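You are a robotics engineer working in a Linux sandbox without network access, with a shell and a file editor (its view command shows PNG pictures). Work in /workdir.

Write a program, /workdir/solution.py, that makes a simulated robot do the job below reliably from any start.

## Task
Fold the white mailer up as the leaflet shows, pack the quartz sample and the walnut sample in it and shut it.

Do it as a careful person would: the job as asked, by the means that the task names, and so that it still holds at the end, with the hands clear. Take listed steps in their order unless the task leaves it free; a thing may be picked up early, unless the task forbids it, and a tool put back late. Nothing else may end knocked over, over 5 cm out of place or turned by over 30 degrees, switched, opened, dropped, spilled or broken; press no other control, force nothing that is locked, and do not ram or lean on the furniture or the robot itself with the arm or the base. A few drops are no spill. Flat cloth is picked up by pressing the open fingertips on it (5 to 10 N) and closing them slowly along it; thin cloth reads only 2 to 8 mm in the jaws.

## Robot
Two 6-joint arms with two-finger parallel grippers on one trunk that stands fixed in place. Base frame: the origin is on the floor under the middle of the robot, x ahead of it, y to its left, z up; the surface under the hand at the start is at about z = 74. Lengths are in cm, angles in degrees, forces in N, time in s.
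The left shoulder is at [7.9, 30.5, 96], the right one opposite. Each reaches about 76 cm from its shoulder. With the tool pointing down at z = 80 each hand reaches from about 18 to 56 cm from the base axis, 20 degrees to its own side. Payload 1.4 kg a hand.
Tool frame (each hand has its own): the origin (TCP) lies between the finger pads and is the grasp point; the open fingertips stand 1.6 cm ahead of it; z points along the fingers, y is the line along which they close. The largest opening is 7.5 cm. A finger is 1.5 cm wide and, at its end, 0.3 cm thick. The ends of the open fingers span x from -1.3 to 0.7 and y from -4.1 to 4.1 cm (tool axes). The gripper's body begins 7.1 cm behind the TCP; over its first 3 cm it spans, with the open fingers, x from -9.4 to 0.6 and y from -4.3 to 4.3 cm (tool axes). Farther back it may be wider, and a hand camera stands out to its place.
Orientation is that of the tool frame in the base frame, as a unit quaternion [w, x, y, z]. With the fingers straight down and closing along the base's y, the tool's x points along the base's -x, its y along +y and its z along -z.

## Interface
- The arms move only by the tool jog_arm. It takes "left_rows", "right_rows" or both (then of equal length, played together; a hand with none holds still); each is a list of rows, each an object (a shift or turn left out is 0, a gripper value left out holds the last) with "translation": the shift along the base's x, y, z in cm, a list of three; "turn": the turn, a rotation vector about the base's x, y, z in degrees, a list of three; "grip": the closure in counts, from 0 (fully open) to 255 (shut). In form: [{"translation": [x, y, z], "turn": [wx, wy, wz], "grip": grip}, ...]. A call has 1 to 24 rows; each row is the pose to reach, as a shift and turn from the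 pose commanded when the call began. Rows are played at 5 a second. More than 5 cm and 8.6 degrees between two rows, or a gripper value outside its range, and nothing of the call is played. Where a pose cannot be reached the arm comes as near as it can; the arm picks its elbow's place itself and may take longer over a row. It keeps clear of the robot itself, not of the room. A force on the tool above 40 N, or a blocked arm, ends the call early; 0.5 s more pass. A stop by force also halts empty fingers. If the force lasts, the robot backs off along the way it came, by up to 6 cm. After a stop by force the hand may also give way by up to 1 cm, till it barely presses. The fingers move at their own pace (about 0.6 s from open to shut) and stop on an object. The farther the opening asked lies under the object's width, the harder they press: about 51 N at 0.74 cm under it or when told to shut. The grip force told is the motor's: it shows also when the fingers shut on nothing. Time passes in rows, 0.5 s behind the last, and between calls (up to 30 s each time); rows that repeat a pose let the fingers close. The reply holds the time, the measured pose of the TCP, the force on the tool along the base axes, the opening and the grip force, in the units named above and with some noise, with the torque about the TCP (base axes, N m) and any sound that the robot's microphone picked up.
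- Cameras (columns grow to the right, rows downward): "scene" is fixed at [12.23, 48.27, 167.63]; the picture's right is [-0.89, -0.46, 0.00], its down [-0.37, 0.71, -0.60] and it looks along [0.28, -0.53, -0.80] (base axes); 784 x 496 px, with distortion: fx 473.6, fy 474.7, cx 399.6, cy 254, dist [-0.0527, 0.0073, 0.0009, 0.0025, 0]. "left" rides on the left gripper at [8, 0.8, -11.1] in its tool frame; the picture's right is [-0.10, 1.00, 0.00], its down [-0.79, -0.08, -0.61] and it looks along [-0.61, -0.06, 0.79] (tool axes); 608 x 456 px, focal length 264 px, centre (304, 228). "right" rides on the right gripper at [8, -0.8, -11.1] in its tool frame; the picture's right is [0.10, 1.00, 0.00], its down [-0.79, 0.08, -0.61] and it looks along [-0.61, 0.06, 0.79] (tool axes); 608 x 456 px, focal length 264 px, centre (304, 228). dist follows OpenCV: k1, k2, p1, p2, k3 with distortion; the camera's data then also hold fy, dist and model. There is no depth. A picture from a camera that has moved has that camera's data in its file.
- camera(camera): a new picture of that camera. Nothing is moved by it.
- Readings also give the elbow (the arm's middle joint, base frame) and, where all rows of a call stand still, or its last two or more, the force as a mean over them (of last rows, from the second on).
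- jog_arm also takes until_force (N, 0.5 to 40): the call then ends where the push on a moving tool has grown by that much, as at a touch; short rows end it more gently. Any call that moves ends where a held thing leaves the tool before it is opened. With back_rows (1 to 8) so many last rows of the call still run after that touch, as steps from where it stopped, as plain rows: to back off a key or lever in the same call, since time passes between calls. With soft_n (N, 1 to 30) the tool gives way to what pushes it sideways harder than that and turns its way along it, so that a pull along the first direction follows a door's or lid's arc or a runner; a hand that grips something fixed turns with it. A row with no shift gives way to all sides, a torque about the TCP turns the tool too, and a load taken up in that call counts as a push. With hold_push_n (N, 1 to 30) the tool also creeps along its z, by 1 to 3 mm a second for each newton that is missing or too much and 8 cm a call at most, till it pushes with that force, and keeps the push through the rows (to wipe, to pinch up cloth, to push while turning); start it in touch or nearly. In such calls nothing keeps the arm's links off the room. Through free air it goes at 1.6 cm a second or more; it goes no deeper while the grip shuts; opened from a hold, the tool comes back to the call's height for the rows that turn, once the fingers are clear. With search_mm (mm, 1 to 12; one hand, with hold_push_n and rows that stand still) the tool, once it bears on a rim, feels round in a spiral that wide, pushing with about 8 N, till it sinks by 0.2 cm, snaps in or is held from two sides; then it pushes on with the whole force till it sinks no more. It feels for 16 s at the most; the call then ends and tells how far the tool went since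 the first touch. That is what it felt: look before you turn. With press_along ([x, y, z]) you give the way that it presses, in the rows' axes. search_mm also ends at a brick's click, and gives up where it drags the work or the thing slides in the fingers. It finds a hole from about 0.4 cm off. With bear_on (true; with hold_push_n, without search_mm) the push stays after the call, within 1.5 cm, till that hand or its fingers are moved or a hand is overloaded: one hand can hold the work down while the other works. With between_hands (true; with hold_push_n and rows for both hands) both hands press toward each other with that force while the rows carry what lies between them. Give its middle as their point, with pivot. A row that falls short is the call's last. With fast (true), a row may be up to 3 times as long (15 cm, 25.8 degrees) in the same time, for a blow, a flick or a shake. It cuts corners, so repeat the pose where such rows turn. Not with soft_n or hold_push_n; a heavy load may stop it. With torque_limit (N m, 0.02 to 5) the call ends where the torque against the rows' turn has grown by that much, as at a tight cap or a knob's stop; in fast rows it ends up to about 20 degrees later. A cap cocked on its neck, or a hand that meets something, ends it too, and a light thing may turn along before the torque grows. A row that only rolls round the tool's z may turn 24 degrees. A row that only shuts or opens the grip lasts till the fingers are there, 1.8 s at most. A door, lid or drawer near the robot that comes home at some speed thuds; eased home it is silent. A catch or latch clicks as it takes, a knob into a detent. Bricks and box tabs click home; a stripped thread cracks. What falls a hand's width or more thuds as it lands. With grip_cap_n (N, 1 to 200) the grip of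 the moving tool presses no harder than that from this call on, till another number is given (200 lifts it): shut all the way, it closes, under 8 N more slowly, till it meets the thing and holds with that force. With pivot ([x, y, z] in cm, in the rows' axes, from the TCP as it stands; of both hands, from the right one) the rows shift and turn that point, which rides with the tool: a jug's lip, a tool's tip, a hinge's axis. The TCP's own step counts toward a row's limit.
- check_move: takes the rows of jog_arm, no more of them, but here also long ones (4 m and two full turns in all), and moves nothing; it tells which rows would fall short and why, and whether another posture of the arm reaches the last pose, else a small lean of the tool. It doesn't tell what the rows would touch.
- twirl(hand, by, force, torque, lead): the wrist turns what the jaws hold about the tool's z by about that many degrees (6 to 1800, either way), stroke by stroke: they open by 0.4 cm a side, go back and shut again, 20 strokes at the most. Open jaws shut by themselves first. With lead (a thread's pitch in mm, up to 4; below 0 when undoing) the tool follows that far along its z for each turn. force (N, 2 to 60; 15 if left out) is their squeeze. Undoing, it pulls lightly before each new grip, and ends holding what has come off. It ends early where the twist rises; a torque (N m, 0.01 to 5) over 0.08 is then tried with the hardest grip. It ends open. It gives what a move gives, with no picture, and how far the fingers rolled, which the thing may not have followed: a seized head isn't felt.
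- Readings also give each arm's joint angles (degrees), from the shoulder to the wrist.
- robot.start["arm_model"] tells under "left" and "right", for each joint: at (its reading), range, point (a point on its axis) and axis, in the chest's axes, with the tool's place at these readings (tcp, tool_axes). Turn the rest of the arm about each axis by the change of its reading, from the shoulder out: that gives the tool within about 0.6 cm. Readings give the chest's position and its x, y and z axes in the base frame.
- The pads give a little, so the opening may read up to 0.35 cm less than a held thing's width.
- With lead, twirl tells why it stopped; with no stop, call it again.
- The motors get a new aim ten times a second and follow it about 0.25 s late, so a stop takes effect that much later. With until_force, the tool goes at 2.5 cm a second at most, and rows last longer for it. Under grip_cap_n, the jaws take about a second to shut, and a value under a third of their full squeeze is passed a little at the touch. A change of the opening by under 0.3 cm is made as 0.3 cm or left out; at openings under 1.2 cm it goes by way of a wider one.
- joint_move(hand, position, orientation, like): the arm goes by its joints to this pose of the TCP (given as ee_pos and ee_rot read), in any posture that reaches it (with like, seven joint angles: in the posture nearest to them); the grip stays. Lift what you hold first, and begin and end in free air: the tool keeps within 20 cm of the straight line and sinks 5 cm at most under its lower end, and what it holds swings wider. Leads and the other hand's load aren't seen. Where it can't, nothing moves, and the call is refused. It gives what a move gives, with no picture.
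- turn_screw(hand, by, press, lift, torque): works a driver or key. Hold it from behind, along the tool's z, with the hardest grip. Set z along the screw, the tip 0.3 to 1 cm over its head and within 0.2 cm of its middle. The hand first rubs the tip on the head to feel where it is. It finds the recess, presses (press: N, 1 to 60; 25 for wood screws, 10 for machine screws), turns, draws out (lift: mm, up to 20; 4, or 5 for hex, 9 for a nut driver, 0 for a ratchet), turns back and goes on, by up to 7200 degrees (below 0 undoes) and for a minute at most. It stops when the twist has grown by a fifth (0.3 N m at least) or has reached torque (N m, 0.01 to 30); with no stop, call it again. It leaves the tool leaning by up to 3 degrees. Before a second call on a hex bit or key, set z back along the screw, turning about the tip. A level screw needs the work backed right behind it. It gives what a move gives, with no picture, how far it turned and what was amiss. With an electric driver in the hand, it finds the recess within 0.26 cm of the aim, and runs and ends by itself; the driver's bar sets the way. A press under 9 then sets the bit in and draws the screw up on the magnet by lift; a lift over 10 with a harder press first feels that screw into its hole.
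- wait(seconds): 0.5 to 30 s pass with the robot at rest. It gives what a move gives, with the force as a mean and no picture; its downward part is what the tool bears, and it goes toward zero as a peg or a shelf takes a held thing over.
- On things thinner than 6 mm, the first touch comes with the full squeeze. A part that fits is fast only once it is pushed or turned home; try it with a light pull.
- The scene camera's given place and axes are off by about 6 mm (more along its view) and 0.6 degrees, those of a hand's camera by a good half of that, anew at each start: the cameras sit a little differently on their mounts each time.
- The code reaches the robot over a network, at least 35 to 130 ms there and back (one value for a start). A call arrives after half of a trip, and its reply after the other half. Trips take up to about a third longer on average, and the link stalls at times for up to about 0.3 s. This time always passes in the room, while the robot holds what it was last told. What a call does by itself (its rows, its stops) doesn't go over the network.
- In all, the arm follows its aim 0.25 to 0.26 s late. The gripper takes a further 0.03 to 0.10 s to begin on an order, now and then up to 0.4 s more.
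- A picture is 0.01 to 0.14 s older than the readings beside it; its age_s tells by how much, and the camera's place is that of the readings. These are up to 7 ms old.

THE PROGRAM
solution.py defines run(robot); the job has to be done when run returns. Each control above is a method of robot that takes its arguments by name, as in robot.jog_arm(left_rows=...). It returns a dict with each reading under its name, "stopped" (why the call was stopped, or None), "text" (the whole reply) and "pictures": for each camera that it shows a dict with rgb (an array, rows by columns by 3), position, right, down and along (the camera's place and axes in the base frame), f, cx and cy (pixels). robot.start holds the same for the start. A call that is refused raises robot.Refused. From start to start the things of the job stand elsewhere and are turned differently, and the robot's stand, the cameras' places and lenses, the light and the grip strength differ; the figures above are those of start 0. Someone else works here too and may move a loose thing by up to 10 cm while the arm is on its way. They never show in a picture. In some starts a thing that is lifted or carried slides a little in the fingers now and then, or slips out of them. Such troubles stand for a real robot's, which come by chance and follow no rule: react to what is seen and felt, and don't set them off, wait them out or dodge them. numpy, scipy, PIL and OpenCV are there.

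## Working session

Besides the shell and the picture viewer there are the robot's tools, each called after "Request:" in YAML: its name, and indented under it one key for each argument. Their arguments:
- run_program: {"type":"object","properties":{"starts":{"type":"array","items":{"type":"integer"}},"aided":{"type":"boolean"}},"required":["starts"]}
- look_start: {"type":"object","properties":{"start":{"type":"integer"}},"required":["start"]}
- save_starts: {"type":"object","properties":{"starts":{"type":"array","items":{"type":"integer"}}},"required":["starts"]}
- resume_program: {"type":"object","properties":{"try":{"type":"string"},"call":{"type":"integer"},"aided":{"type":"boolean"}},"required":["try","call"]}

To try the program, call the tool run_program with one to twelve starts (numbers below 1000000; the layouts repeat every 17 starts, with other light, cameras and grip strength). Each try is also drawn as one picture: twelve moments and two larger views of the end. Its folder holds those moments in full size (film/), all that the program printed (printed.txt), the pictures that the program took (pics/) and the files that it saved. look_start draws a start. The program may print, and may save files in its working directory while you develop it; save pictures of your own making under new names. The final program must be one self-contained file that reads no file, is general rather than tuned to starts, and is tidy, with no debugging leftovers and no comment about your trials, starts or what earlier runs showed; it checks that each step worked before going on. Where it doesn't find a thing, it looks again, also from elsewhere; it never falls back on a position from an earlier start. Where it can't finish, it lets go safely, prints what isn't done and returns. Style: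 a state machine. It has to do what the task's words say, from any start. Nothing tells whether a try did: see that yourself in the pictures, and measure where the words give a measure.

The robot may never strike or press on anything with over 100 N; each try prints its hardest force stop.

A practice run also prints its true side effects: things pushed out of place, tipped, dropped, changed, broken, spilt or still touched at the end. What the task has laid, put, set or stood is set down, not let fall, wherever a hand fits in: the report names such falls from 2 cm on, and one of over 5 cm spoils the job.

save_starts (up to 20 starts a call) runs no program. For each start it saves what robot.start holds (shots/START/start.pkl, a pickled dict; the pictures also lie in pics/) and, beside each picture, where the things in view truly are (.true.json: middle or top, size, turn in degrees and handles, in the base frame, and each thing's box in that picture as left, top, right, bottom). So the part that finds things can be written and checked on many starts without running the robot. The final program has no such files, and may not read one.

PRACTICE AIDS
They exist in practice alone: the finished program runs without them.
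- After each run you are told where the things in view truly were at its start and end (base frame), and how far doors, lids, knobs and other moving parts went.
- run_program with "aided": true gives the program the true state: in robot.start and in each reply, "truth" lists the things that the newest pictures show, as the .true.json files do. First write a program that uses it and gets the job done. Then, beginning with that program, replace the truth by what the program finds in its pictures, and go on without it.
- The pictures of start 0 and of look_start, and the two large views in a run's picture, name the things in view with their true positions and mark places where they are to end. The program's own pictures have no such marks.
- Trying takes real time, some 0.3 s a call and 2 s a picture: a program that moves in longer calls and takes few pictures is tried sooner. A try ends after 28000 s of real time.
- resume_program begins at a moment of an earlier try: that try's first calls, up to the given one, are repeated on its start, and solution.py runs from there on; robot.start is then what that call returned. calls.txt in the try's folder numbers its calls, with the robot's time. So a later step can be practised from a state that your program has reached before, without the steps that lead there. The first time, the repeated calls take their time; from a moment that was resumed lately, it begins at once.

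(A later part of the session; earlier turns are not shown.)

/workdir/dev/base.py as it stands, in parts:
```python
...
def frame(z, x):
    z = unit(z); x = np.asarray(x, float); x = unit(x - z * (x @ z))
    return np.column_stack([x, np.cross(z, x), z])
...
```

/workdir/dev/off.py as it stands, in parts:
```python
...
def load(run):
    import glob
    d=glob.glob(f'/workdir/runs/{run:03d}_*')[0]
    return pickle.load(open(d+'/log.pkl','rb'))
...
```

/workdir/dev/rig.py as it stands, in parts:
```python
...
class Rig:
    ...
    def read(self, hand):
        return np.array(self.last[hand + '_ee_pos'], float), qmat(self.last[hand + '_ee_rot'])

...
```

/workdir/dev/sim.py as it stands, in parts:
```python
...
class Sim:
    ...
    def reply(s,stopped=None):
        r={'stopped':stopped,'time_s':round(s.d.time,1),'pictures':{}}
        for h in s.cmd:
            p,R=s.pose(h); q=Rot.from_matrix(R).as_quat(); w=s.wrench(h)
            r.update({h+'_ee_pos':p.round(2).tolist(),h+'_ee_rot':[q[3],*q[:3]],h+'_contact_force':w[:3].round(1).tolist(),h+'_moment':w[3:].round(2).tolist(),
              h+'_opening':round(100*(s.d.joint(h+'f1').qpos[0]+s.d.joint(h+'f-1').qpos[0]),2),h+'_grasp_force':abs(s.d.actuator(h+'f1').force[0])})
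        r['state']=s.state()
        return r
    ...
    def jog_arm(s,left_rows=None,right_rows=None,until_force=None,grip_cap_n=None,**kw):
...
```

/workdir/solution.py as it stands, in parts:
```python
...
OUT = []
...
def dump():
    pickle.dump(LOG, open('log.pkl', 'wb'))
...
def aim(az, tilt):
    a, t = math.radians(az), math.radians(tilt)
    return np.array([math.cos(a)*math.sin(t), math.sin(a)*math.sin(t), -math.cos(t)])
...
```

View /workdir/pics/m0.png

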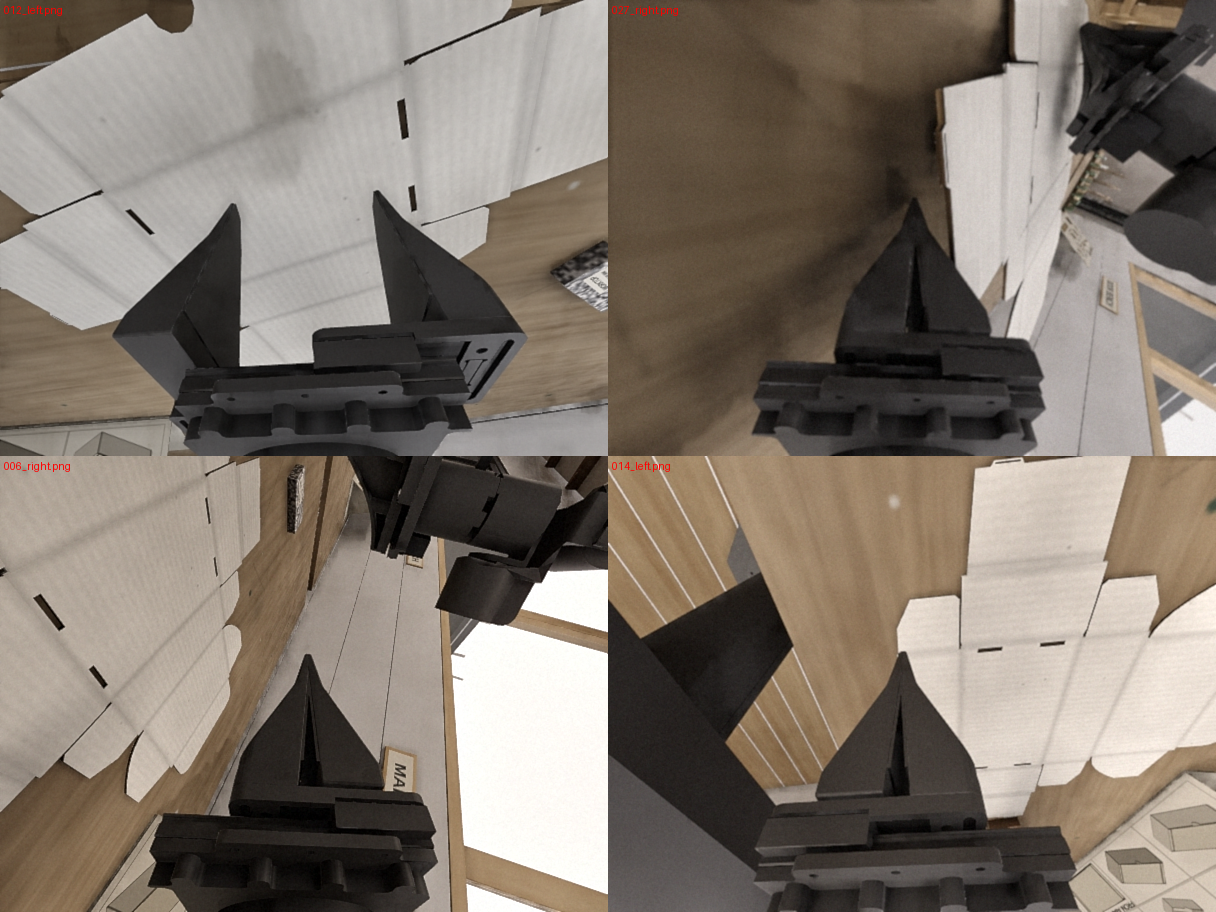

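```bash
mkdir -p /workdir/src; cd /workdir/src
cat > 10_geo.py <<'E'
import itertools
import math

import cv2
import numpy as np

# ------------------------------------------------------------------ geometry
# Poses are 4 x 4 matrices; lengths are in cm, angles in degrees.

BENCH = 74.0
X, Y, Z = np.eye(3)


def unit(v):
    v = np.asarray(v, float)
    return v / np.linalg.norm(v)


def cos_sin(angle):
    return math.cos(math.radians(angle)), math.sin(math.radians(angle))


def heading(angle):
    return np.array([*cos_sin(angle), 0.0])


def wrap(angle):
    return (angle + 180) % 360 - 180


def rotation(vector):
    return cv2.Rodrigues(np.radians(np.asarray(vector, float)))[0]


def rotation_vector(matrix):
    return np.degrees(cv2.Rodrigues(np.ascontiguousarray(matrix[:3, :3]))[0].ravel())


def pose(place=(0, 0, 0), axes=None):
    result = np.eye(4)
    result[:3, 3] = place
    if axes is not None:
        result[:3, :3] = axes
    return result


def shifted(six):
    """The pose of a shift (first three numbers) and a rotation vector (last three)."""
    return pose(six[:3], rotation(six[3:]))


def turned(axis, point, angle):
    axes = rotation(np.asarray(axis, float) * angle)
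    return pose(point - axes @ point, axes)


def inverse(frame):
    return pose(-frame[:3, :3].T @ frame[:3, 3], frame[:3, :3].T)


def carry(frame, points):
    return np.asarray(points, float) @ frame[:3, :3].T + frame[:3, 3]


def axes_from(z, x):
    z = unit(z)
    x = unit(np.asarray(x, float) - z * np.dot(x, z))
    return np.column_stack([x, np.cross(z, x), z])


def apart(a, b):
    """Distance and angle between two poses."""
    return np.linalg.norm(a[:3, 3] - b[:3, 3]), np.linalg.norm(rotation_vector(b[:3, :3] @ a[:3, :3].T))


def between(a, b, share):
    turn = rotation_vector(b[:3, :3] @ a[:3, :3].T)
    return pose(a[:3, 3] + share * (b[:3, 3] - a[:3, 3]), rotation(share * turn) @ a[:3, :3])


def twist(axis, point):
    """The motion of one degree about an axis, as velocity at the origin and spin."""
    return np.radians(np.concatenate([np.cross(point, axis), axis]))


def free_twists(frame):
    """The motions of one cm along, and one degree about, each axis of a frame."""
    axes = frame[:3, :3].T
    return [np.concatenate([a, np.zeros(3)]) for a in axes] + [twist(a, frame[:3, 3]) for a in axes]


E
cat > 20_arm.py <<'E'
# ------------------------------------------------------------------ the arms

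HANDS = ('left', 'right')
SHOULDER = {'left': np.array([6.0, 30.0, 96.0]), 'right': np.array([6.0, -30.0, 96.0])}
LINKS = np.array([(0, 0, 0), (2.0, 0, 0), (0, 0, 26.4), (0, 0, 25.23), (0, 0, 7.4), (0, 0, 0)])
JOINT_AXES = (Z, Y, Y, Y, -X, Z)
WRIST = np.array([-4.45, 0.0, -16.6])
JOINT_LOW = np.array([-148, -88, 10, -74.2, -88, -118])
JOINT_HIGH = np.array([148, 118, 161, 101.8, 88, 118])
TIP = np.array([0, 0, 1.6])


def link_frames(hand, joints):
    """The frame of each link, and last that of the tool."""
    frames = [pose(SHOULDER[hand])]
    for link, axis, angle in zip(LINKS, JOINT_AXES, joints):
        frames.append(frames[-1] @ pose(link, rotation(axis * angle)))
    return frames[1:] + [frames[-1] @ pose(-WRIST)]


def joint_twists(frames):
    return [twist(f[:3, :3] @ axis, f[:3, 3]) for f, axis in zip(frames, JOINT_AXES)]


def solve_joints(hand, tool):
    """The joint angles for a pose of the tool; the elbow is straight where that is too far."""
    wrist = carry(tool, WRIST) - SHOULDER[hand]
    yaw = math.atan2(wrist[1], wrist[0])
    axes = rotation(-Z * math.degrees(yaw)) @ tool[:3, :3]
    side = math.asin(max(-1.0, min(1.0, axes[1, 2])))
    pitch = math.atan2(axes[0, 2], axes[2, 2]) % (2 * math.pi)
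    across = np.array([math.cos(pitch), 0, -math.sin(pitch)])
    roll = math.atan2(-across @ axes[:, 1], across @ axes[:, 0])
    upper, fore, last = LINKS[2:5, 2]
    out = math.hypot(wrist[0], wrist[1]) - LINKS[1, 0] - last * math.sin(pitch)
    up = wrist[2] - last * math.cos(pitch)
    bend = math.acos(max(-1.0, min(1.0, (out ** 2 + up ** 2 - upper ** 2 - fore ** 2) / (2 * upper * fore))))
    lift = math.atan2(out, up) - math.atan2(fore * math.sin(bend), upper + fore * math.cos(bend))
    return np.degrees([yaw, lift, bend, pitch - lift - bend, side, roll])


def joint_margin(joints):
    return float(min((joints - JOINT_LOW).min(), (JOINT_HIGH - joints).min()))


def block(xs, ys, zs):
    return np.array(list(itertools.product(xs, ys, zs)), float)


def rod(a, b, radius):
    """Corners of a prism round the line from a to b."""
    a, b = np.asarray(a, float), np.asarray(b, float)
    axes = axes_from(b - a, (0.3, 0.9, 0.2))
    ring = np.array([axes @ heading(k * 45) for k in range(8)]) * radius
    return np.vstack([a + ring, b + ring])


def arm_solids(hand, joints, opening):
    """Convex solids that together make up an arm, each as its corners."""
    frames = link_frames(hand, joints)
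    tool = [block((-9.4, 0.7), (-4.4, 4.4), (-10.1, -7.1)), rod((-4.45, 0, -10), (-4.45, 0, -20), 3.2),
            rod((-1.4, 0, -12.6), (8.7, 0, -12.4), 0.9), block((7.2, 10.2), (-2.1, 2.1), (-13.8, -10.8))]
    sections = ((1.6, -0.6, 0.3), (-2.0, -4.0, 1.2), (-5.6, -8.5, 2.4), (-7.1, -9.4, 2.5))
    for side in (1, -1):
        tool.append(np.vstack([block((x, 0.7), (side * opening / 2, side * (opening / 2 + thick)), (z,))
                               for z, x, thick in sections]))
    return [carry(frames[6], solid) for solid in tool] + [
        carry(frames[3], rod((3, 0, 7.4), (-8.5, 0, 7.4), 3.2)),
        carry(frames[3], block((-8.5, 3), (-3.5, 3.5), (-3.2, 5))),
        carry(frames[2], np.vstack([rod((-5.5, 0, -2), (-5.5, 0, 22), 3.6), rod((0, 0, -3), (0, 0, 27), 3.6)])),
        carry(frames[1], rod((0, 0, -4), (0, 0, 30), 4.5))]


E
cat > 30_mailer.py <<'E'
# ------------------------------------------------------------------ the mailer
# Its frame: x to the right, y from the front wall to the lid, z up from the middle of the floor's thickness.

CARD = 0.3
FLOOR_X, FLOOR_Y = 9.85, 5.66
EAR_X, WING_X = 9.49, 8.75
WALL = 6.3
LID = 10.95
SIDES = {1: '+', -1: '-'}


def mirrored(points, sx, sy=1):
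    return [(sx * x, sy * y) for x, y in points]


def both_halves(points):
    return points + mirrored(points, -1)[::-1]


class Panel:
    """A panel of the flat blank: the crease that joins it to its parent, its outline and its cut edges."""

    def __init__(self, parent, crease, outward, outline, cuts=()):
        self.parent = parent
        self.crease = np.array([*crease, 0.0])
        self.outward = np.array([*outward, 0.0])
        self.axis = np.cross(self.outward, Z)
        self.outline = np.array([(x, y, 0.0) for x, y in outline])
        self.middle = self.outline.mean(0)
        self.cuts = [np.array([(x, y, 0.0) for x, y in line]) for line in cuts]


def make_panels():
    ear = [(EAR_X, 5.98), (14.4, 5.98), (14.8, 6.4), (14.8, 10.2), (12.25, 11.62), (EAR_X, 11.8)]
    wing = [(WING_X, 12.15), (9.5, 12.2), (10.5, 12.65), (11.5, 13.3), (12.5, 14.4), (14.17, 16.9), (14.17, 20.45),
            (WING_X, 22.35)]
    tuck = both_halves([(8.3, 22.9), (8.3, 26.32), (7.98, 27.52), (7.1, 28.4), (5.9, 28.72)])
    panels = {
        'floor': Panel(None, (0, 0), (0, 1), both_halves([(FLOOR_X, -FLOOR_Y), (FLOOR_X, FLOOR_Y)]),
                       [mirrored([(9.0, 1.8), (9.0, 4.15)], sx, sy) for sx in SIDES for sy in SIDES]),
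        'front': Panel('floor', (0, -FLOOR_Y), (0, -1), both_halves([(9.6, -FLOOR_Y), (9.6, -12.0)]),
                       [mirrored([(1.3, -12.0), (9.4, -12.0)], s) for s in SIDES]),
        'back': Panel('floor', (0, FLOOR_Y), (0, 1), both_halves([(9.6, FLOOR_Y), (9.6, 11.95)])),
        'lid': Panel('back', (0, 11.95), (0, 1), both_halves([(WING_X, 11.95), (WING_X, 22.9)])),
        'tuck': Panel('lid', (0, 22.9), (0, 1), tuck, [tuck]),
    }
    for s, tag in SIDES.items():
        def strip(parent, x0, y0, x1, y1, more=()):
            edges = [[(x0, y0), (x1, y1)], *more]
            return Panel(parent, (s * x0, 0), (s, 0), mirrored([(x0, -y0), (x1, -y1), (x1, y1), (x0, y0)], s),
                         [mirrored(edge, s, sy) for edge in edges for sy in SIDES])

        def flap(parent, x, outline):
            return Panel(parent, (s * x, 0), (s, 0), outline, [outline])
        panels['front ear' + tag] = flap('front', EAR_X, mirrored(ear, s, -1))
        panels['back ear' + tag] = flap('back', EAR_X, mirrored(ear, s))
        panels['wing' + tag] = flap('lid', WING_X, mirrored(wing, s))
        panels['outer' + tag] = strip('floor', FLOOR_X, 5.84, 16.15, 5.84)
        panels['rim' + tag] = strip('outer' + tag, 16.15, 5.44, 16.82, 5.44)
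        panels['inner' + tag] = strip('rim' + tag, 16.82, 5.44, 23.0, 5.12,
                                      ([(23.0, 0), (23.0, 1.6)], [(23.3, 2.3), (23.3, 3.7)]))
    return panels


PANELS = make_panels()
NAMES = list(PANELS)
HINGES = NAMES[1:]


def lineage(name):
    return [] if name is None else [name] + lineage(PANELS[name].parent)


CARRIES = np.array([[hinge in lineage(name) for hinge in HINGES] for name in NAMES], float)


def edge_samples(spacing=0.7):
    """Points on the cut edges and creases: panel, place, way along, way out of the panel, parent across a crease."""
    samples = []
    for index, panel in enumerate(PANELS.values()):
        lines = [(a, b, -1) for cut in panel.cuts for a, b in zip(cut, cut[1:])]
        if panel.parent:
            ends = [p for p in panel.outline if abs((p - panel.crease) @ panel.outward) < 0.01]
            lines.append((*ends, NAMES.index(panel.parent)))
        for a, b, parent in lines:
            count = max(1, round(np.linalg.norm(b - a) / spacing) - 1)
            along = unit(b - a)
            out = np.cross(along, Z) * np.sign(np.cross(along, Z) @ (a - panel.middle))
            samples += [(index, a + (b - a) * (k + 1) / (count + 1), along, out, parent) for k in range(count)]
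    return [np.array(column) for column in zip(*samples)]


EDGE_PANEL, EDGE_POINT, EDGE_ALONG, EDGE_OUT, EDGE_PARENT = edge_samples()


class Mailer:
    """Where the mailer lies and how far each crease is folded."""

    def __init__(self, frame, angles=None):
        self.frame = frame
        self.angles = {**dict.fromkeys(HINGES, 0.0), **(angles or {})}

    @classmethod
    def lying(cls, x, y, yaw, angles=None):
        return cls(pose((x, y, BENCH + CARD / 2), rotation(Z * yaw)), angles)

    @property
    def centre(self):
        return self.frame[:3, 3]

    @property
    def yaw(self):
        return math.degrees(math.atan2(self.frame[1, 0], self.frame[0, 0]))

    def folded(self, angles):
        return Mailer(self.frame, {**self.angles, **angles})

    def frames(self):
        """For each panel the pose that carries it from the flat blank to where it is."""
        frames = {'floor': self.frame}
        for name in HINGES:
            panel = PANELS[name]
            frames[name] = frames[panel.parent] @ turned(panel.axis, panel.crease, self.angles[name])
        return frames

    def outlines(self):
        return {name: carry(frame, PANELS[name].outline) for name, frame in self.frames().items()}


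E
cd /workdir; python - <<'E'
for f in ('10_geo','20_arm','30_mailer'): exec(open(f'src/{f}.py').read())
print(len(EDGE_PANEL),(EDGE_PARENT<0).sum())
q=np.array([10,30,90,50,20,-30.]); T=link_frames('left',q)[6]; print(solve_joints('left',T))
import pickle
from scipy.spatial.transform import Rotation as Rot
for n in (0,3,7,12):
    s=pickle.load(open(f'shots/{n}/start.pkl','rb'))
    for h in HANDS:
        w=s[h+'_ee_rot']; T=pose(s[h+'_ee_pos'],Rot.from_quat([*w[1:],w[0]]).as_matrix()); p=s['pictures'][h]
        C=pose(p['position'],np.column_stack([p['right'],p['down'],p['along']])); M=inverse(T)@C
        print(n,h,solve_joints(h,T).round(1),s[h+'_joint angles'],M[:3,3].round(2),M[:3,2].round(3),p['f'],s['chest position'],s['chest axes'][0])
E
```

```text
487 240
[ 10.  30.  90.  50.  20. -30.]
0 left [13.7  7.  90.2 83.2  0.4 13.4] [-13.6, 6.8, 0.0, 104.0, 69.4, 90.5, -13.4] [  8.2    0.53 -11.02] [-0.611 -0.058  0.79 ] 263.6 [0.0, 0.0, 95.99] [1.0, -0.0002, 0.0]
0 right [-5.   6.6 84.1 89.   0.4 -5.4] [-5.0, 6.6, 0.0, 97.9, 75.3, 89.7, -5.3] [  7.95  -0.73 -11.07] [-0.61   0.058  0.79 ] 263.6 [0.0, 0.0, 95.99] [1.0, -0.0002, 0.0]
3 left [29.1 24.9 66.5 88.2  0.3 28.9] [-29.1, 24.8, 0.0, 80.4, 74.4, 90.3, -28.9] [  7.79   0.7  -11.02] [-0.609 -0.059  0.791] 263.6 [-0.0, -0.01, 96.01] [1.0, -0.0002, 0.0]
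3 right [-42.3  24.6  66.8  88.2  -0.1 -42.1] [-42.3, 24.6, 0.0, 80.6, 74.4, 90.2, -42.1] [  8.05  -0.73 -11.05] [-0.608  0.058  0.792] 263.6 [-0.0, -0.01, 96.01] [1.0, -0.0002, 0.0]
7 left [-36.3  25.3  65.9  88.5  -0.4 -36. ] [36.3, 25.2, 0.0, 79.8, 74.7, 89.6, 36.0] [  7.84   0.77 -11.03] [-0.609 -0.059  0.791] 263.6 [0.01, -0.01, 96.01] [1.0, -0.0002, 0.0]
7 right [18.6 17.2 77.1 85.3  0.4 18.4] [18.7, 17.2, 0.0, 90.9, 71.6, 89.6, 18.5] [  8.08  -0.74 -11.09] [-0.608  0.06   0.792] 263.6 [0.01, -0.01, 96.01] [1.0, -0.0002, 0.0]
12 left [33.8  5.8 91.  83.1  0.4 33.5] [-33.9, 5.6, 0.0, 104.8, 69.3, 90.5, -33.6] [  8.22   0.78 -11.08] [-0.61  -0.058  0.79 ] 263.6 [0.01, -0.02, 96.01] [1.0, -0.0002, 0.0]
12 right [31.7 17.1 77.3 85.3  0.3 31.3] [31.7, 17.0, 0.0, 91.1, 71.5, 89.6, 31.4] [  7.97  -0.78 -11.09] [-0.61   0.061  0.79 ] 263.6 [0.01, -0.02, 96.01] [1.0, -0.0002, 0.0]
```

```bash
cd /workdir; cat > /tmp/m.py <<'E'
for f in ('10_geo','20_arm','30_mailer'): exec(open(f'/workdir/src/{f}.py').read())
import pickle
from scipy.spatial.transform import Rotation as Rot
tiles=[]
for n in range(17):
    s=pickle.load(open(f'shots/{n}/start.pkl','rb')); h='left'
    am=s['arm_model'][h]; T=pose(s[h+'_ee_pos'],np.array(am['tool_axes']).T); p=s['pictures'][h]
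    C=pose(p['position'],np.column_stack([p['right'],p['down'],p['along']])); M=inverse(T)@C
    P=carry(inverse(M),[(0.6,3.75,1.6),(0.6,-3.75,1.6)]); uv=P[:,:2]/P[:,2:]*p['f']+[303.5,227.5]
    M0=M.copy(); M0[:3,3]=[8,.8,-11.1]; P=carry(inverse(M0),[(0.6,3.75,1.6),(0.6,-3.75,1.6)]); uv0=P[:,:2]/P[:,2:]*p['f']+[303.5,227.5]
    print(n,M[:3,3].round(2),rotation_vector(M).round(2),uv.round(1).ravel())
    if n<12:
        im=cv2.resize(p['rgb'][175:225,215:395],None,fx=3,fy=3,interpolation=cv2.INTER_CUBIC)
        for q,c in ((uv,(255,0,0)),(uv0,(0,255,0))):
            for a in q: cv2.circle(im,tuple(((a-[215,175]+.5)*3).astype(int)),2,c,-1)
        tiles.append(im)
cv2.imwrite('pics/a.png',np.vstack([np.hstack(tiles[i:i+2]) for i in range(0,12,2)])[...,::-1])
E
python /tmp/m.py
```

```text
0 [  8.18   0.55 -11.03] [-28.5  -31.39  91.77] [375.3 190.5 240.7 201.9]
1 [  8.13   0.96 -11.02] [-28.37 -31.36  91.83] [367.9 190.8 233.5 202.3]
2 [  7.9    1.   -11.02] [-28.49 -31.5   91.69] [367.5 186.4 231.8 197.8]
3 [  7.8    0.71 -11.01] [-28.43 -31.36  91.82] [372.9 184.9 236.3 196.7]
4 [  8.23   0.73 -11.03] [-28.46 -31.44  91.82] [372.1 191.4 238.  202.9]
5 [  8.17   0.66 -11.05] [-28.36 -31.31  91.77] [373.2 190.9 238.8 202.2]
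6 [  8.01   0.5  -11.02] [-28.45 -31.43  91.85] [376.7 187.6 241.1 199.4]
7 [  7.83   0.78 -11.03] [-28.45 -31.28  91.82] [371.1 185.6 234.9 197.4]
8 [  8.29   0.77 -11.02] [-28.49 -31.46  91.71] [371.2 192.5 237.4 203.6]
9 [  7.8    0.9  -11.03] [-28.44 -31.31  91.82] [369.  185.3 232.7 197.1]
10 [  7.87   1.   -11.04] [-28.42 -31.32  91.75] [367.1 186.5 231.4 198.1]
11 [  8.12   0.57 -11.04] [-28.48 -31.33  91.72] [374.7 189.7 239.8 201. ]
12 [  8.22   0.79 -11.08] [-28.54 -31.37  91.83] [370.4 190.9 236.6 202.4]
13 [  8.27   0.76 -11.02] [-28.41 -31.31  91.8 ] [371.4 192.7 237.5 204.1]
14 [  7.87   0.66 -11.05] [-28.49 -31.36  91.74] [373.3 185.6 237.2 197.2]
15 [  7.9    0.63 -11.03] [-28.47 -31.34  91.73] [373.9 186.3 237.8 197.9]
16 [  8.22   0.68 -11.08] [-28.35 -31.46  91.72] [373.1 191.1 239.2 202.3]
```

View /workdir/pics/a.png

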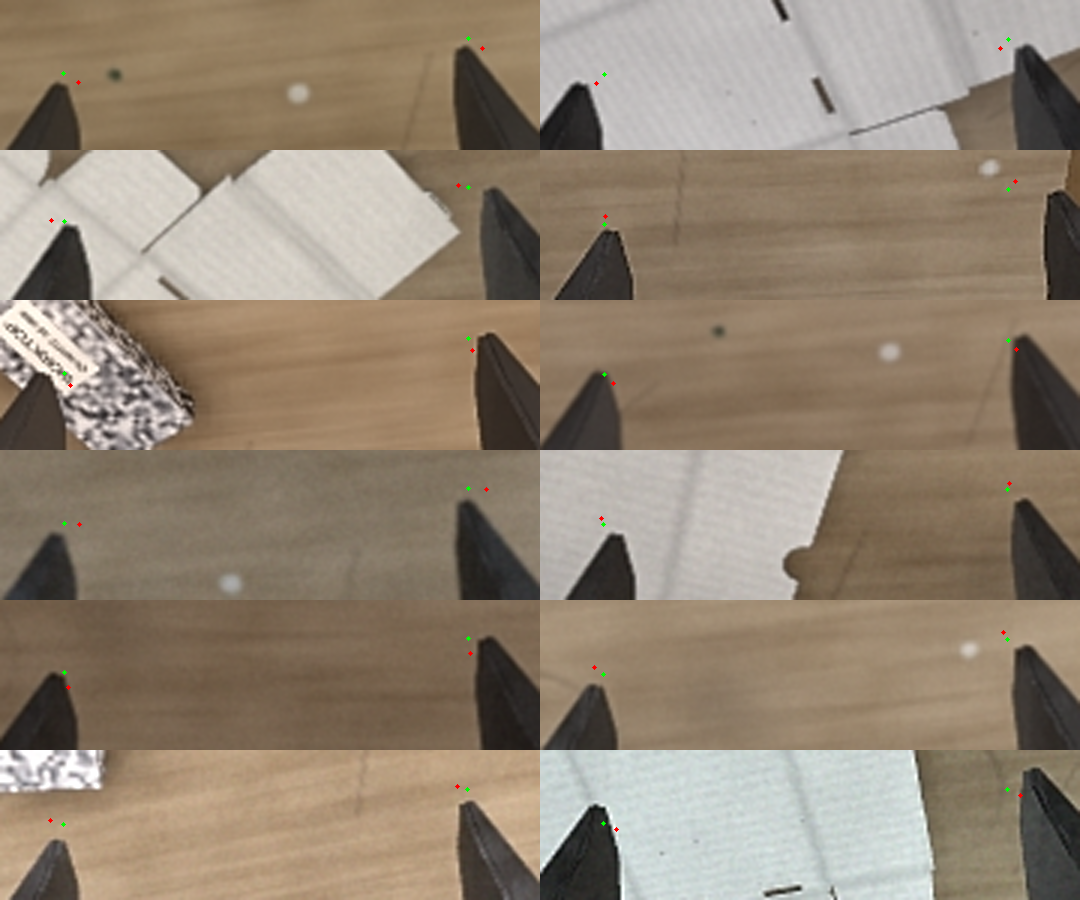

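```bash
cd /workdir/src
cat > 40_see.py <<'E'
# ------------------------------------------------------------------ seeing the mailer

CAMERAS = ('left', 'right', 'scene')
CALIBRATION_SPREAD = np.array([1.5] * 6 + [0.3, 0.3, 0.3, 0.4, 0.4, 0.4])
SCENE_SPREAD = np.array([0.0] * 6 + [0.6, 0.6, 1.0, 0.6, 0.6, 0.6])
VIEW_SLACK = np.array([0.08, 0.08, 0.08, 0.2, 0.2, 0.2])


class Calibration:
    """For each camera the errors of its arm's six joint readings, and the six of its mount."""

    def __init__(self, errors=None):
        self.errors = np.zeros((3, 12)) if errors is None else errors

    def true_joints(self, hand, read):
        return read + self.errors[CAMERAS.index(hand), :6]

    def read_joints(self, hand, true):
        return true - self.errors[CAMERAS.index(hand), :6]


class View:
    """A picture, with its camera and how the arms stood."""

    def __init__(self, camera, picture, joints, openings):
        self.camera, self.joints, self.openings = camera, joints, openings
        self.rgb = picture['rgb']
        self.blue = cv2.GaussianBlur(self.rgb[..., 2].astype(np.float32), (0, 0), 0.7)
        self.focal = np.array([picture['f'], picture.get('fy', picture['f'])], float)
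        self.middle = np.array([picture['cx'], picture['cy']], float) - 0.5
        self.distortion = picture.get('dist')
        self.frame = pose(picture['position'], axes_from(picture['along'], picture['right']))
        self.mount = self.frame
        if camera in HANDS:
            self.mount = inverse(link_frames(camera, joints[camera])[6]) @ self.frame
        self.slack = np.zeros(6)
        self.twists = np.zeros((18, 6))
        self.clear = None

    def place(self, calibration):
        """Set the camera's pose, and how it would move with each of its errors."""
        carrier = np.eye(4)
        if self.camera in HANDS:
            frames = link_frames(self.camera, calibration.true_joints(self.camera, self.joints[self.camera]))
            carrier, self.twists[:6] = frames[6], joint_twists(frames)
        mount_error = calibration.errors[CAMERAS.index(self.camera), 6:]
        self.frame = carrier @ self.mount @ shifted(mount_error + self.slack)
        self.twists[6:] = free_twists(self.frame) * 2
        return self

    def mask_arms(self, calibration):
        """Mark the pixels that the arms leave clear."""
        covered = np.zeros(self.blue.shape, np.uint8)
        for hand in HANDS:
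            for solid in arm_solids(hand, calibration.true_joints(hand, self.joints[hand]), self.openings[hand]):
                pixels, depth = self.project(solid)
                if (depth > 2).all():
                    cv2.fillConvexPoly(covered, cv2.convexHull(pixels.round().astype(np.int32)), 1)
        self.clear = 1 - cv2.dilate(covered, np.ones((11, 11), np.uint8)).astype(np.float32)
        return self

    def project(self, points):
        local = (points - self.frame[:3, 3]) @ self.frame[:3, :3]
        depth = local[..., 2]
        flat = np.clip(local[..., :2] / np.maximum(depth, 1e-3)[..., None], -8, 8)
        if self.distortion is not None:
            k1, k2, p1, p2, k3 = self.distortion
            x, y = np.moveaxis(np.clip(flat, -1.5, 1.5), -1, 0)
            r2 = x * x + y * y
            k = 1 + r2 * (k1 + r2 * (k2 + r2 * k3))
            flat = np.stack([x * k + 2 * p1 * x * y + p2 * (r2 + 2 * x * x),
                             y * k + p1 * (r2 + 2 * y * y) + 2 * p2 * x * y], -1)
        return flat * self.focal + self.middle, depth

    @staticmethod
    def sample(image, pixels):
        pixels = pixels.astype(np.float32)
        return cv2.remap(image, pixels[..., 0], pixels[..., 1], cv2.INTER_LINEAR)


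def hidden(eye, points, frames, own):
    """Which points lie behind a panel other than the two named for each."""
    covered = np.zeros(len(points), bool)
    for index, name in enumerate(NAMES):
        back = inverse(frames[name])
        start, ends = carry(back, eye), carry(back, points)
        share = start[2] / (start[2] - ends[:, 2] + 1e-9)
        hits = start + share[:, None] * (ends - start)
        outline = PANELS[name].outline
        out = np.cross(np.roll(outline, -1, 0) - outline, Z)
        out *= (np.sign(((outline - PANELS[name].middle) * out).sum(1)) / np.linalg.norm(out, axis=1))[:, None]
        inside = (hits @ out.T - (outline * out).sum(1)).max(1) < 0.2
        covered |= inside & (share > 0) & (share < 1) & (np.abs(ends[:, 2]) > 0.1) & (own != index).all(1)
    return covered


class Edges:
    """The edges of the mailer that a view should show: white on their inner side."""

    def __init__(self, view, mailer):
        self.view = view
        frames = mailer.frames()
        stack = np.array([frames[name] for name in NAMES])
        axes = stack[EDGE_PANEL, :3, :3]
        points = np.einsum('nij,nj->ni', axes, EDGE_POINT) + stack[EDGE_PANEL, :3, 3]
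        along, out = (np.einsum('nij,nj->ni', axes, way) for way in (EDGE_ALONG, EDGE_OUT))
        eye = view.frame[:3, 3]
        sight = (points - eye) / np.linalg.norm(points - eye, axis=1)[:, None]
        across = np.cross(sight, along)
        across /= np.linalg.norm(across, axis=1)[:, None] + 1e-9
        across *= np.sign((across * out).sum(1))[:, None]
        crease = EDGE_PARENT >= 0
        into_parent = np.einsum('nij,nj->ni', stack[EDGE_PARENT, :3, :3], EDGE_OUT)
        shown = ((across * out).sum(1) > 0.2) & (~crease | ((across * into_parent).sum(1) < -0.05))
        facing = -axes[:, :, 2] * np.sign((axes[:, :, 2] * sight).sum(1))[:, None]
        points = points + CARD / 2 * np.where(crease[:, None], across, facing)
        pixels, depth = view.project(points)
        shown &= (depth > 3) & (view.sample(view.clear, pixels[None])[0] > 0.99)
        shown &= ~hidden(eye, points, frames, np.column_stack([EDGE_PANEL, EDGE_PARENT]))
        self.panel, self.points, self.pixels = EDGE_PANEL[shown], points[shown], pixels[shown]
        tangent = view.project(self.points + 0.01 * along[shown])[0] - self.pixels
        step = (view.project(self.points + 0.01 * across[shown])[0] - self.pixels) / 0.01
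        normal = tangent[:, ::-1] * (1, -1) / (np.linalg.norm(tangent, axis=1)[:, None] + 1e-9)
        scale = (normal * step).sum(1)
        self.normal = normal * np.sign(scale)[:, None]
        gradient = across[shown] * np.abs(scale)[:, None]
        self.response = np.hstack([gradient, np.cross(self.points, gradient)])

    def search(self, reach):
        """For each edge point how many pixels off the picture has it, and how sure that is, from 0 to 1."""
        if not len(self.points):
            return np.zeros(0), np.zeros(0)
        steps = np.arange(-reach - 1.5, reach + 1.6, 0.5)
        pixels = self.pixels[:, None] + self.normal[:, None] * steps[:, None]
        profile = self.view.sample(self.view.blue, pixels)
        clear = self.view.sample(self.view.clear, pixels) > 0.99
        inner, outer = profile[:, :-4], profile[:, 4:]
        drop = (inner - outer) * (clear[:, :-4] & clear[:, 4:])
        contrast = drop / (inner + 10) * np.clip((inner - 60) / 40, 0, 1)
        offsets = steps[2:-2]
        peak = (drop[:, 1:-1] >= drop[:, :-2]) & (drop[:, 1:-1] >= drop[:, 2:])
        sure = np.clip((contrast[:, 1:-1] - 0.04) / 0.15, 0, 1) * peak
        best = (sure * (1 - 0.5 * (offsets[1:-1] / reach) ** 2)).argmax(1)
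        rows = np.arange(len(best))
        a, b, c = (drop[rows, best + k] for k in range(3))
        fine = np.clip(0.5 * (a - c) / (a - 2 * b + c - 1e-6), -1, 1)
        return offsets[best + 1] + 0.5 * fine, sure[rows, best]


def fit(views, mailer, calibration, box_spread, hinge_spread=None, reaches=(8, 5, 3, 3), calibrate=False):
    """Move the mailer's model, and if asked the calibration, till its edges lie on those of the pictures."""
    spread = np.concatenate([box_spread, [(hinge_spread or {}).get(name, 0) for name in HINGES],
                             *(calibrate * s for s in (CALIBRATION_SPREAD, CALIBRATION_SPREAD, SCENE_SPREAD)),
                             np.tile(VIEW_SLACK, len(views))])
    first_camera, first_view = 6 + len(HINGES), 6 + len(HINGES) + 36
    change = np.zeros(len(spread))
    prior, errors = mailer, calibration.errors
    for reach in (*reaches, None):
        angles = {name: prior.angles[name] + d for name, d in zip(HINGES, change[6:])}
        mailer = Mailer(prior.frame @ shifted(change[:6]), angles)
        calibration = Calibration(errors + change[first_camera:first_view].reshape(3, 12))
        for view, slack in zip(views, change[first_view:].reshape(-1, 6)):
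            view.slack = slack
            view.place(calibration)
        if reach is None:
            return mailer, calibration
        frames = mailer.frames()
        hinges = np.array([twist(frames[n][:3, :3] @ PANELS[n].axis, carry(frames[n], PANELS[n].crease))
                           for n in HINGES])
        rows, offsets, weights = [], [], []
        for k, view in enumerate(views):
            edges = Edges(view, mailer)
            offset, sure = edges.search(reach)
            row = np.zeros((len(offset), len(spread)))
            row[:, :6] = edges.response @ np.array(free_twists(mailer.frame)).T
            row[:, 6:first_camera] = (edges.response @ hinges.T) * CARRIES[edges.panel]
            camera = first_camera + 12 * CAMERAS.index(view.camera)
            row[:, camera:camera + 12] = -edges.response @ view.twists[:12].T
            row[:, first_view + 6 * k:first_view + 6 * k + 6] = -edges.response @ view.twists[12:].T
            rows.append(row * spread)
            offsets.append(offset)
            weights.append(sure)
        rows, offsets, weights = np.vstack(rows), np.concatenate(offsets), np.concatenate(weights)
        so_far = change / np.where(spread > 0, spread, 1)
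        step = np.zeros(len(spread))
        for scale in reach * np.array([1, 0.5, 0.25, 0.17]):
            weight = weights / (scale ** 2 + (offsets - rows @ step) ** 2) / 4
            step = np.linalg.solve((rows.T * weight) @ rows + np.eye(len(step)), rows.T @ (weight * offsets) - so_far)
        change = change + step * spread


def agreement(views, mailer, panels=NAMES, reach=2):
    """How many edge points of these panels the pictures bear out, and how many they should show."""
    wanted = [NAMES.index(name) for name in panels]
    found = expected = 0
    for view in views:
        edges = Edges(view, mailer)
        sure = edges.search(reach)[1][np.isin(edges.panel, wanted)]
        found, expected = found + sure.sum(), expected + len(sure)
    return found, expected


E
cat > 50_rig.py <<'E'
# ------------------------------------------------------------------ moving

SHUT, OPEN = 0.0, 7.5


class Setback(Exception):
    """A step did not go as it should."""


def quaternion_axes(quaternion):
    w, *vector = unit(quaternion)
    size = np.linalg.norm(vector)
    return rotation(np.array(vector) / (size + 1e-12) * math.degrees(2 * math.atan2(size, w)))


class Rig:
    """Moves the hands to true poses, whatever their readings' errors, and takes pictures."""

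    def __init__(self, robot):
        self.robot = robot
        self.reply = robot.start
        self.calibration = Calibration()
        self.command = {hand: self.reading(hand) for hand in HANDS}
        self.lag = {hand: np.zeros(6) for hand in HANDS}
        self.target = {hand: self.tool(hand) for hand in HANDS}
        self.jaws = {hand: OPEN for hand in HANDS}

    def reading(self, hand):
        return pose(self.reply[hand + '_ee_pos'], quaternion_axes(self.reply[hand + '_ee_rot']))

    def joints(self, hand):
        return self.calibration.true_joints(hand, solve_joints(hand, self.reading(hand)))

    def tool(self, hand):
        return link_frames(hand, self.joints(hand))[6]

    def opening(self, hand):
        return self.reply[hand + '_opening']

    def force(self, hand):
        return np.array(self.reply[hand + '_contact_force'], float)

    def as_command(self, hand, tool):
        return link_frames(hand, self.calibration.read_joints(hand, solve_joints(hand, tool)) + self.lag[hand])[6]

    def move(self, paths, jaws=None, step=3.0, turn=7.5, rest=0, **options):
        """Take the hands through their lists of poses together; False if that was cut short.

        jaws gives for a hand its opening, or one for each pose."""
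        jaws = jaws or {}
        paths = {hand: [self.target[hand]] for hand in jaws if hand not in paths} | paths
        count = max(map(len, paths.values()))
        paths = {hand: [self.target[hand], *path] + path[-1:] * (count - len(path)) for hand, path in paths.items()}
        widths = {hand: np.broadcast_to(jaws.get(hand, self.jaws[hand]), count) for hand in paths}
        rows = {hand: [] for hand in paths}
        for k in range(count):
            gaps = np.array([apart(path[k], path[k + 1]) for path in paths.values()])
            parts = max(1, math.ceil((gaps / (step, turn)).max() - 1e-3))
            for hand, path in paths.items():
                before = widths[hand][max(k - 1, 0)]
                rows[hand] += [(between(path[k], path[k + 1], share), before + share * (widths[hand][k] - before))
                               for share in np.arange(1, parts + 1) / parts]
        rows = {hand: row + row[-1:] * rest for hand, row in rows.items()}
        total = len(next(iter(rows.values())))
        return all(self.jog({hand: row[k:k + 22] for hand, row in rows.items()}, options) for k in range(0, total, 22))

    def jog(self, rows, options):
        commands = {hand: [self.as_command(hand, tool) for tool, _ in row] for hand, row in rows.items()}
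        lead = max((np.array(apart(self.command[h], commands[h][0])) / (4.9, 8.4)).max() for h in rows)
        arguments = {}
        for hand, row in rows.items():
            start = self.command[hand]
            extra = [between(start, commands[hand][0], k / math.ceil(lead)) for k in range(1, math.ceil(lead))]
            widths = [row[0][1]] * len(extra) + [width for _, width in row]
            arguments[hand + '_rows'] = [
                {'translation': (aim[:3, 3] - start[:3, 3]).tolist(),
                 'turn': rotation_vector(aim[:3, :3] @ start[:3, :3].T).tolist(),
                 'grip': int(round(255 * (1 - width / OPEN)))} for aim, width in zip(extra + commands[hand], widths)]
        self.reply = self.robot.jog_arm(**arguments, **options)
        cut_short = bool(self.reply['stopped']) or any('reach' in key for key in self.reply)
        for hand, row in rows.items():
            self.command[hand], (self.target[hand], self.jaws[hand]) = commands[hand][-1], row[-1]
            if cut_short:
                self.command[hand], self.target[hand] = self.reading(hand), self.tool(hand)
                self.lag[hand] = np.zeros(6)
        return not cut_short

    def wait(self, seconds):
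        self.reply = self.robot.wait(seconds=seconds)

    def look(self, camera):
        picture = self.robot.camera(camera=camera)['pictures'][camera]
        return self.view(camera, picture)

    def view(self, camera, picture):
        view = View(camera, picture, {hand: solve_joints(hand, self.reading(hand)) for hand in HANDS},
                    {hand: self.opening(hand) for hand in HANDS})
        return view.place(self.calibration).mask_arms(self.calibration)


E
cd ../dev; cat > dbg2.py <<'E'
# ---- dev only
import pickle
LOG = []; OUT = []
KNOWN = ('stopped','text','time_s','pictures','truth','chest position','chest axes','taken')
def out(*a):
    OUT.append(' '.join(str(x) for x in a)); open('out.txt', 'w').write('\n'.join(OUT) + '\n')
np.set_printoptions(suppress=True, precision=2, linewidth=220)
class Spy:
    def __init__(s, robot): s.r = robot; s.start = robot.start; s.Refused = robot.Refused; s.n = 0; s.truth = {t['name']: t for t in robot.start.get('truth') or []}; s.fresh = set(s.truth); s.t = 0; s.rig = None
    def __getattr__(s, name):
        def f(**k):
            r = getattr(s.r, name)(**k); s.n += 1; s.t = r.get('time_s', s.t)
            if r.get('truth') is not None: s.fresh = {t['name'] for t in r['truth']}; s.truth.update({t['name']: t for t in r['truth']})
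            LOG.append(dict(kind=name, n=s.n, args={a: b for a, b in k.items() if not a.endswith('rows')}, reply=dict(r), rows={a: b[-1] for a, b in k.items() if a.endswith('rows')}, command=dict(s.rig.command) if s.rig else None))
            if name != 'camera':
                extra = {a: b for a, b in r.items() if a not in KNOWN and not any(a.endswith(e) for e in ('ee_pos','ee_rot','contact_force','moment','opening','grasp_force','joint angles','elbow','mean force',"tool's z of"))}
                if extra or r.get('stopped'): out('   !', s.n, r.get('stopped'), str(extra)[:300])
            return r
        return f
TN = {'front wall':'front','back wall':'back','lid':'lid','tuck flap':'tuck'}
for _w, _t in (('right','+'),('left','-')):
    TN.update({f'{_w} front ear':'front ear'+_t, f'{_w} back ear':'back ear'+_t, f'{_w} outer wall':'outer'+_t, f'{_w} wall top':'rim'+_t, f'{_w} inner wall':'inner'+_t, f'{_w} lid wing':'wing'+_t})
def short(n): return ''.join(w[0] for w in n[:-1].split()) + n[-1] if n[-1] in '+-' else n
def true_angles(T): return {TN[n[13:]]: t['now'] for n, t in T.items() if 'now' in t and n[13:] in TN}
def true_mailer(T):
    m = T['white mailer']; return Mailer.lying(*m['centre'][:2], m['yaw'], true_angles(T))
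def show(g, tag='', hands=()):
    s = g.robot; m = s.truth.get('white mailer'); txt = ''
    if m: txt = f"{m['centre']} y{m['yaw']} t{m['tilt']}{'' if 'white mailer' in s.fresh else '?'} " + ' '.join(f"{short(TN[n[13:]])}={t['now']:.0f}{'' if n in s.fresh else '?'}" for n, t in s.truth.items() if 'now' in t and abs(t['now']) > 1.5)
    for h in hands: txt += f" | {h[0]} off{(g.tool(h)[:3,3]-g.target[h][:3,3]).round(1)} F{g.force(h).round()} o{g.opening(h)}"
    out(f'[{s.n} t={s.t:.0f}] {tag}: {txt}')
def dev_run(robot, main):
    spy = Spy(robot); LOG.append(dict(kind='start', n=0, reply=dict(robot.start)))
    try: main(spy)
    finally: pickle.dump(LOG, open('log.pkl', 'wb'))
E
cat > c1.py <<'E'
def main(robot):
    g = Rig(robot); robot.rig = g
    g.look('scene'); m = true_mailer(robot.truth); rng = np.random.default_rng(int(m.centre[0]*10))
    park = {h: pose((22, s*48, 97), axes_from(-Z, heading(180+s*45))) for h, s in (('left',1),('right',-1))}
    def go(h, T):
        a, b = solve_joints(h, g.target[h]), solve_joints(h, T); n = int(np.abs(a-b).max()/6)+2
        P = [link_frames(h, a+(b-a)*k/n)[6] for k in range(1, n+1)]
        g.move({h: P}, step=4, rest=2); out(h, 'lag', (solve_joints(h, g.command[h])-solve_joints(h, g.reading(h))).round(2), 'q', b.round(), 'dir', np.sign(b-a).astype(int), (g.reading(h)[:3,3]-g.command[h][:3,3]).round(2))
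    def ok(h, T0, T):
        a, b = solve_joints(h, T0), solve_joints(h, T)
        if joint_margin(b) < 6: return False
        for k in np.linspace(0.1, 1, 10):
            S = np.vstack(arm_solids(h, a+(b-a)*k, 7.5)[:8])
            if S[:,2].min() < 79 or S[:,0].min() < 12 or S[S[:,0] < 19, 2].min(initial=99) < 89 or S[(S[:,0] > 53)&(S[:,1] < -12), 2].min(initial=120) < 100: return False
        return True
    for h in HANDS: go(h, park[h])
    for h in HANDS:
        for k in range(14):
            for _ in range(5000):
                T = pose(axes=axes_from(-Z*math.cos(t := math.radians(rng.uniform(0, 60))) + heading(rng.uniform(0,360))*math.sin(t), heading(rng.uniform(0,360))))
                d = T[:3,:3] @ unit([-0.36, 0, 0.93])
                if d[2] > -0.6: continue
                T[:3,3] = carry(m.frame, (rng.uniform(-5,5), rng.uniform(-2,8), 0)) - d*rng.uniform(22,32) - T[:3,:3] @ [8,0,-11.1]
                if ok(h, g.target[h], T): break
            else: continue
            go(h, T); g.look(h)
        go(h, park[h])
    g.look('scene')
def run(robot): dev_run(robot, main)
E
cd ..; cat src/[1-5]*.py dev/dbg2.py dev/c1.py > solution.py; python -c "exec(open('solution.py').read())"
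```

```text
(no output)
```

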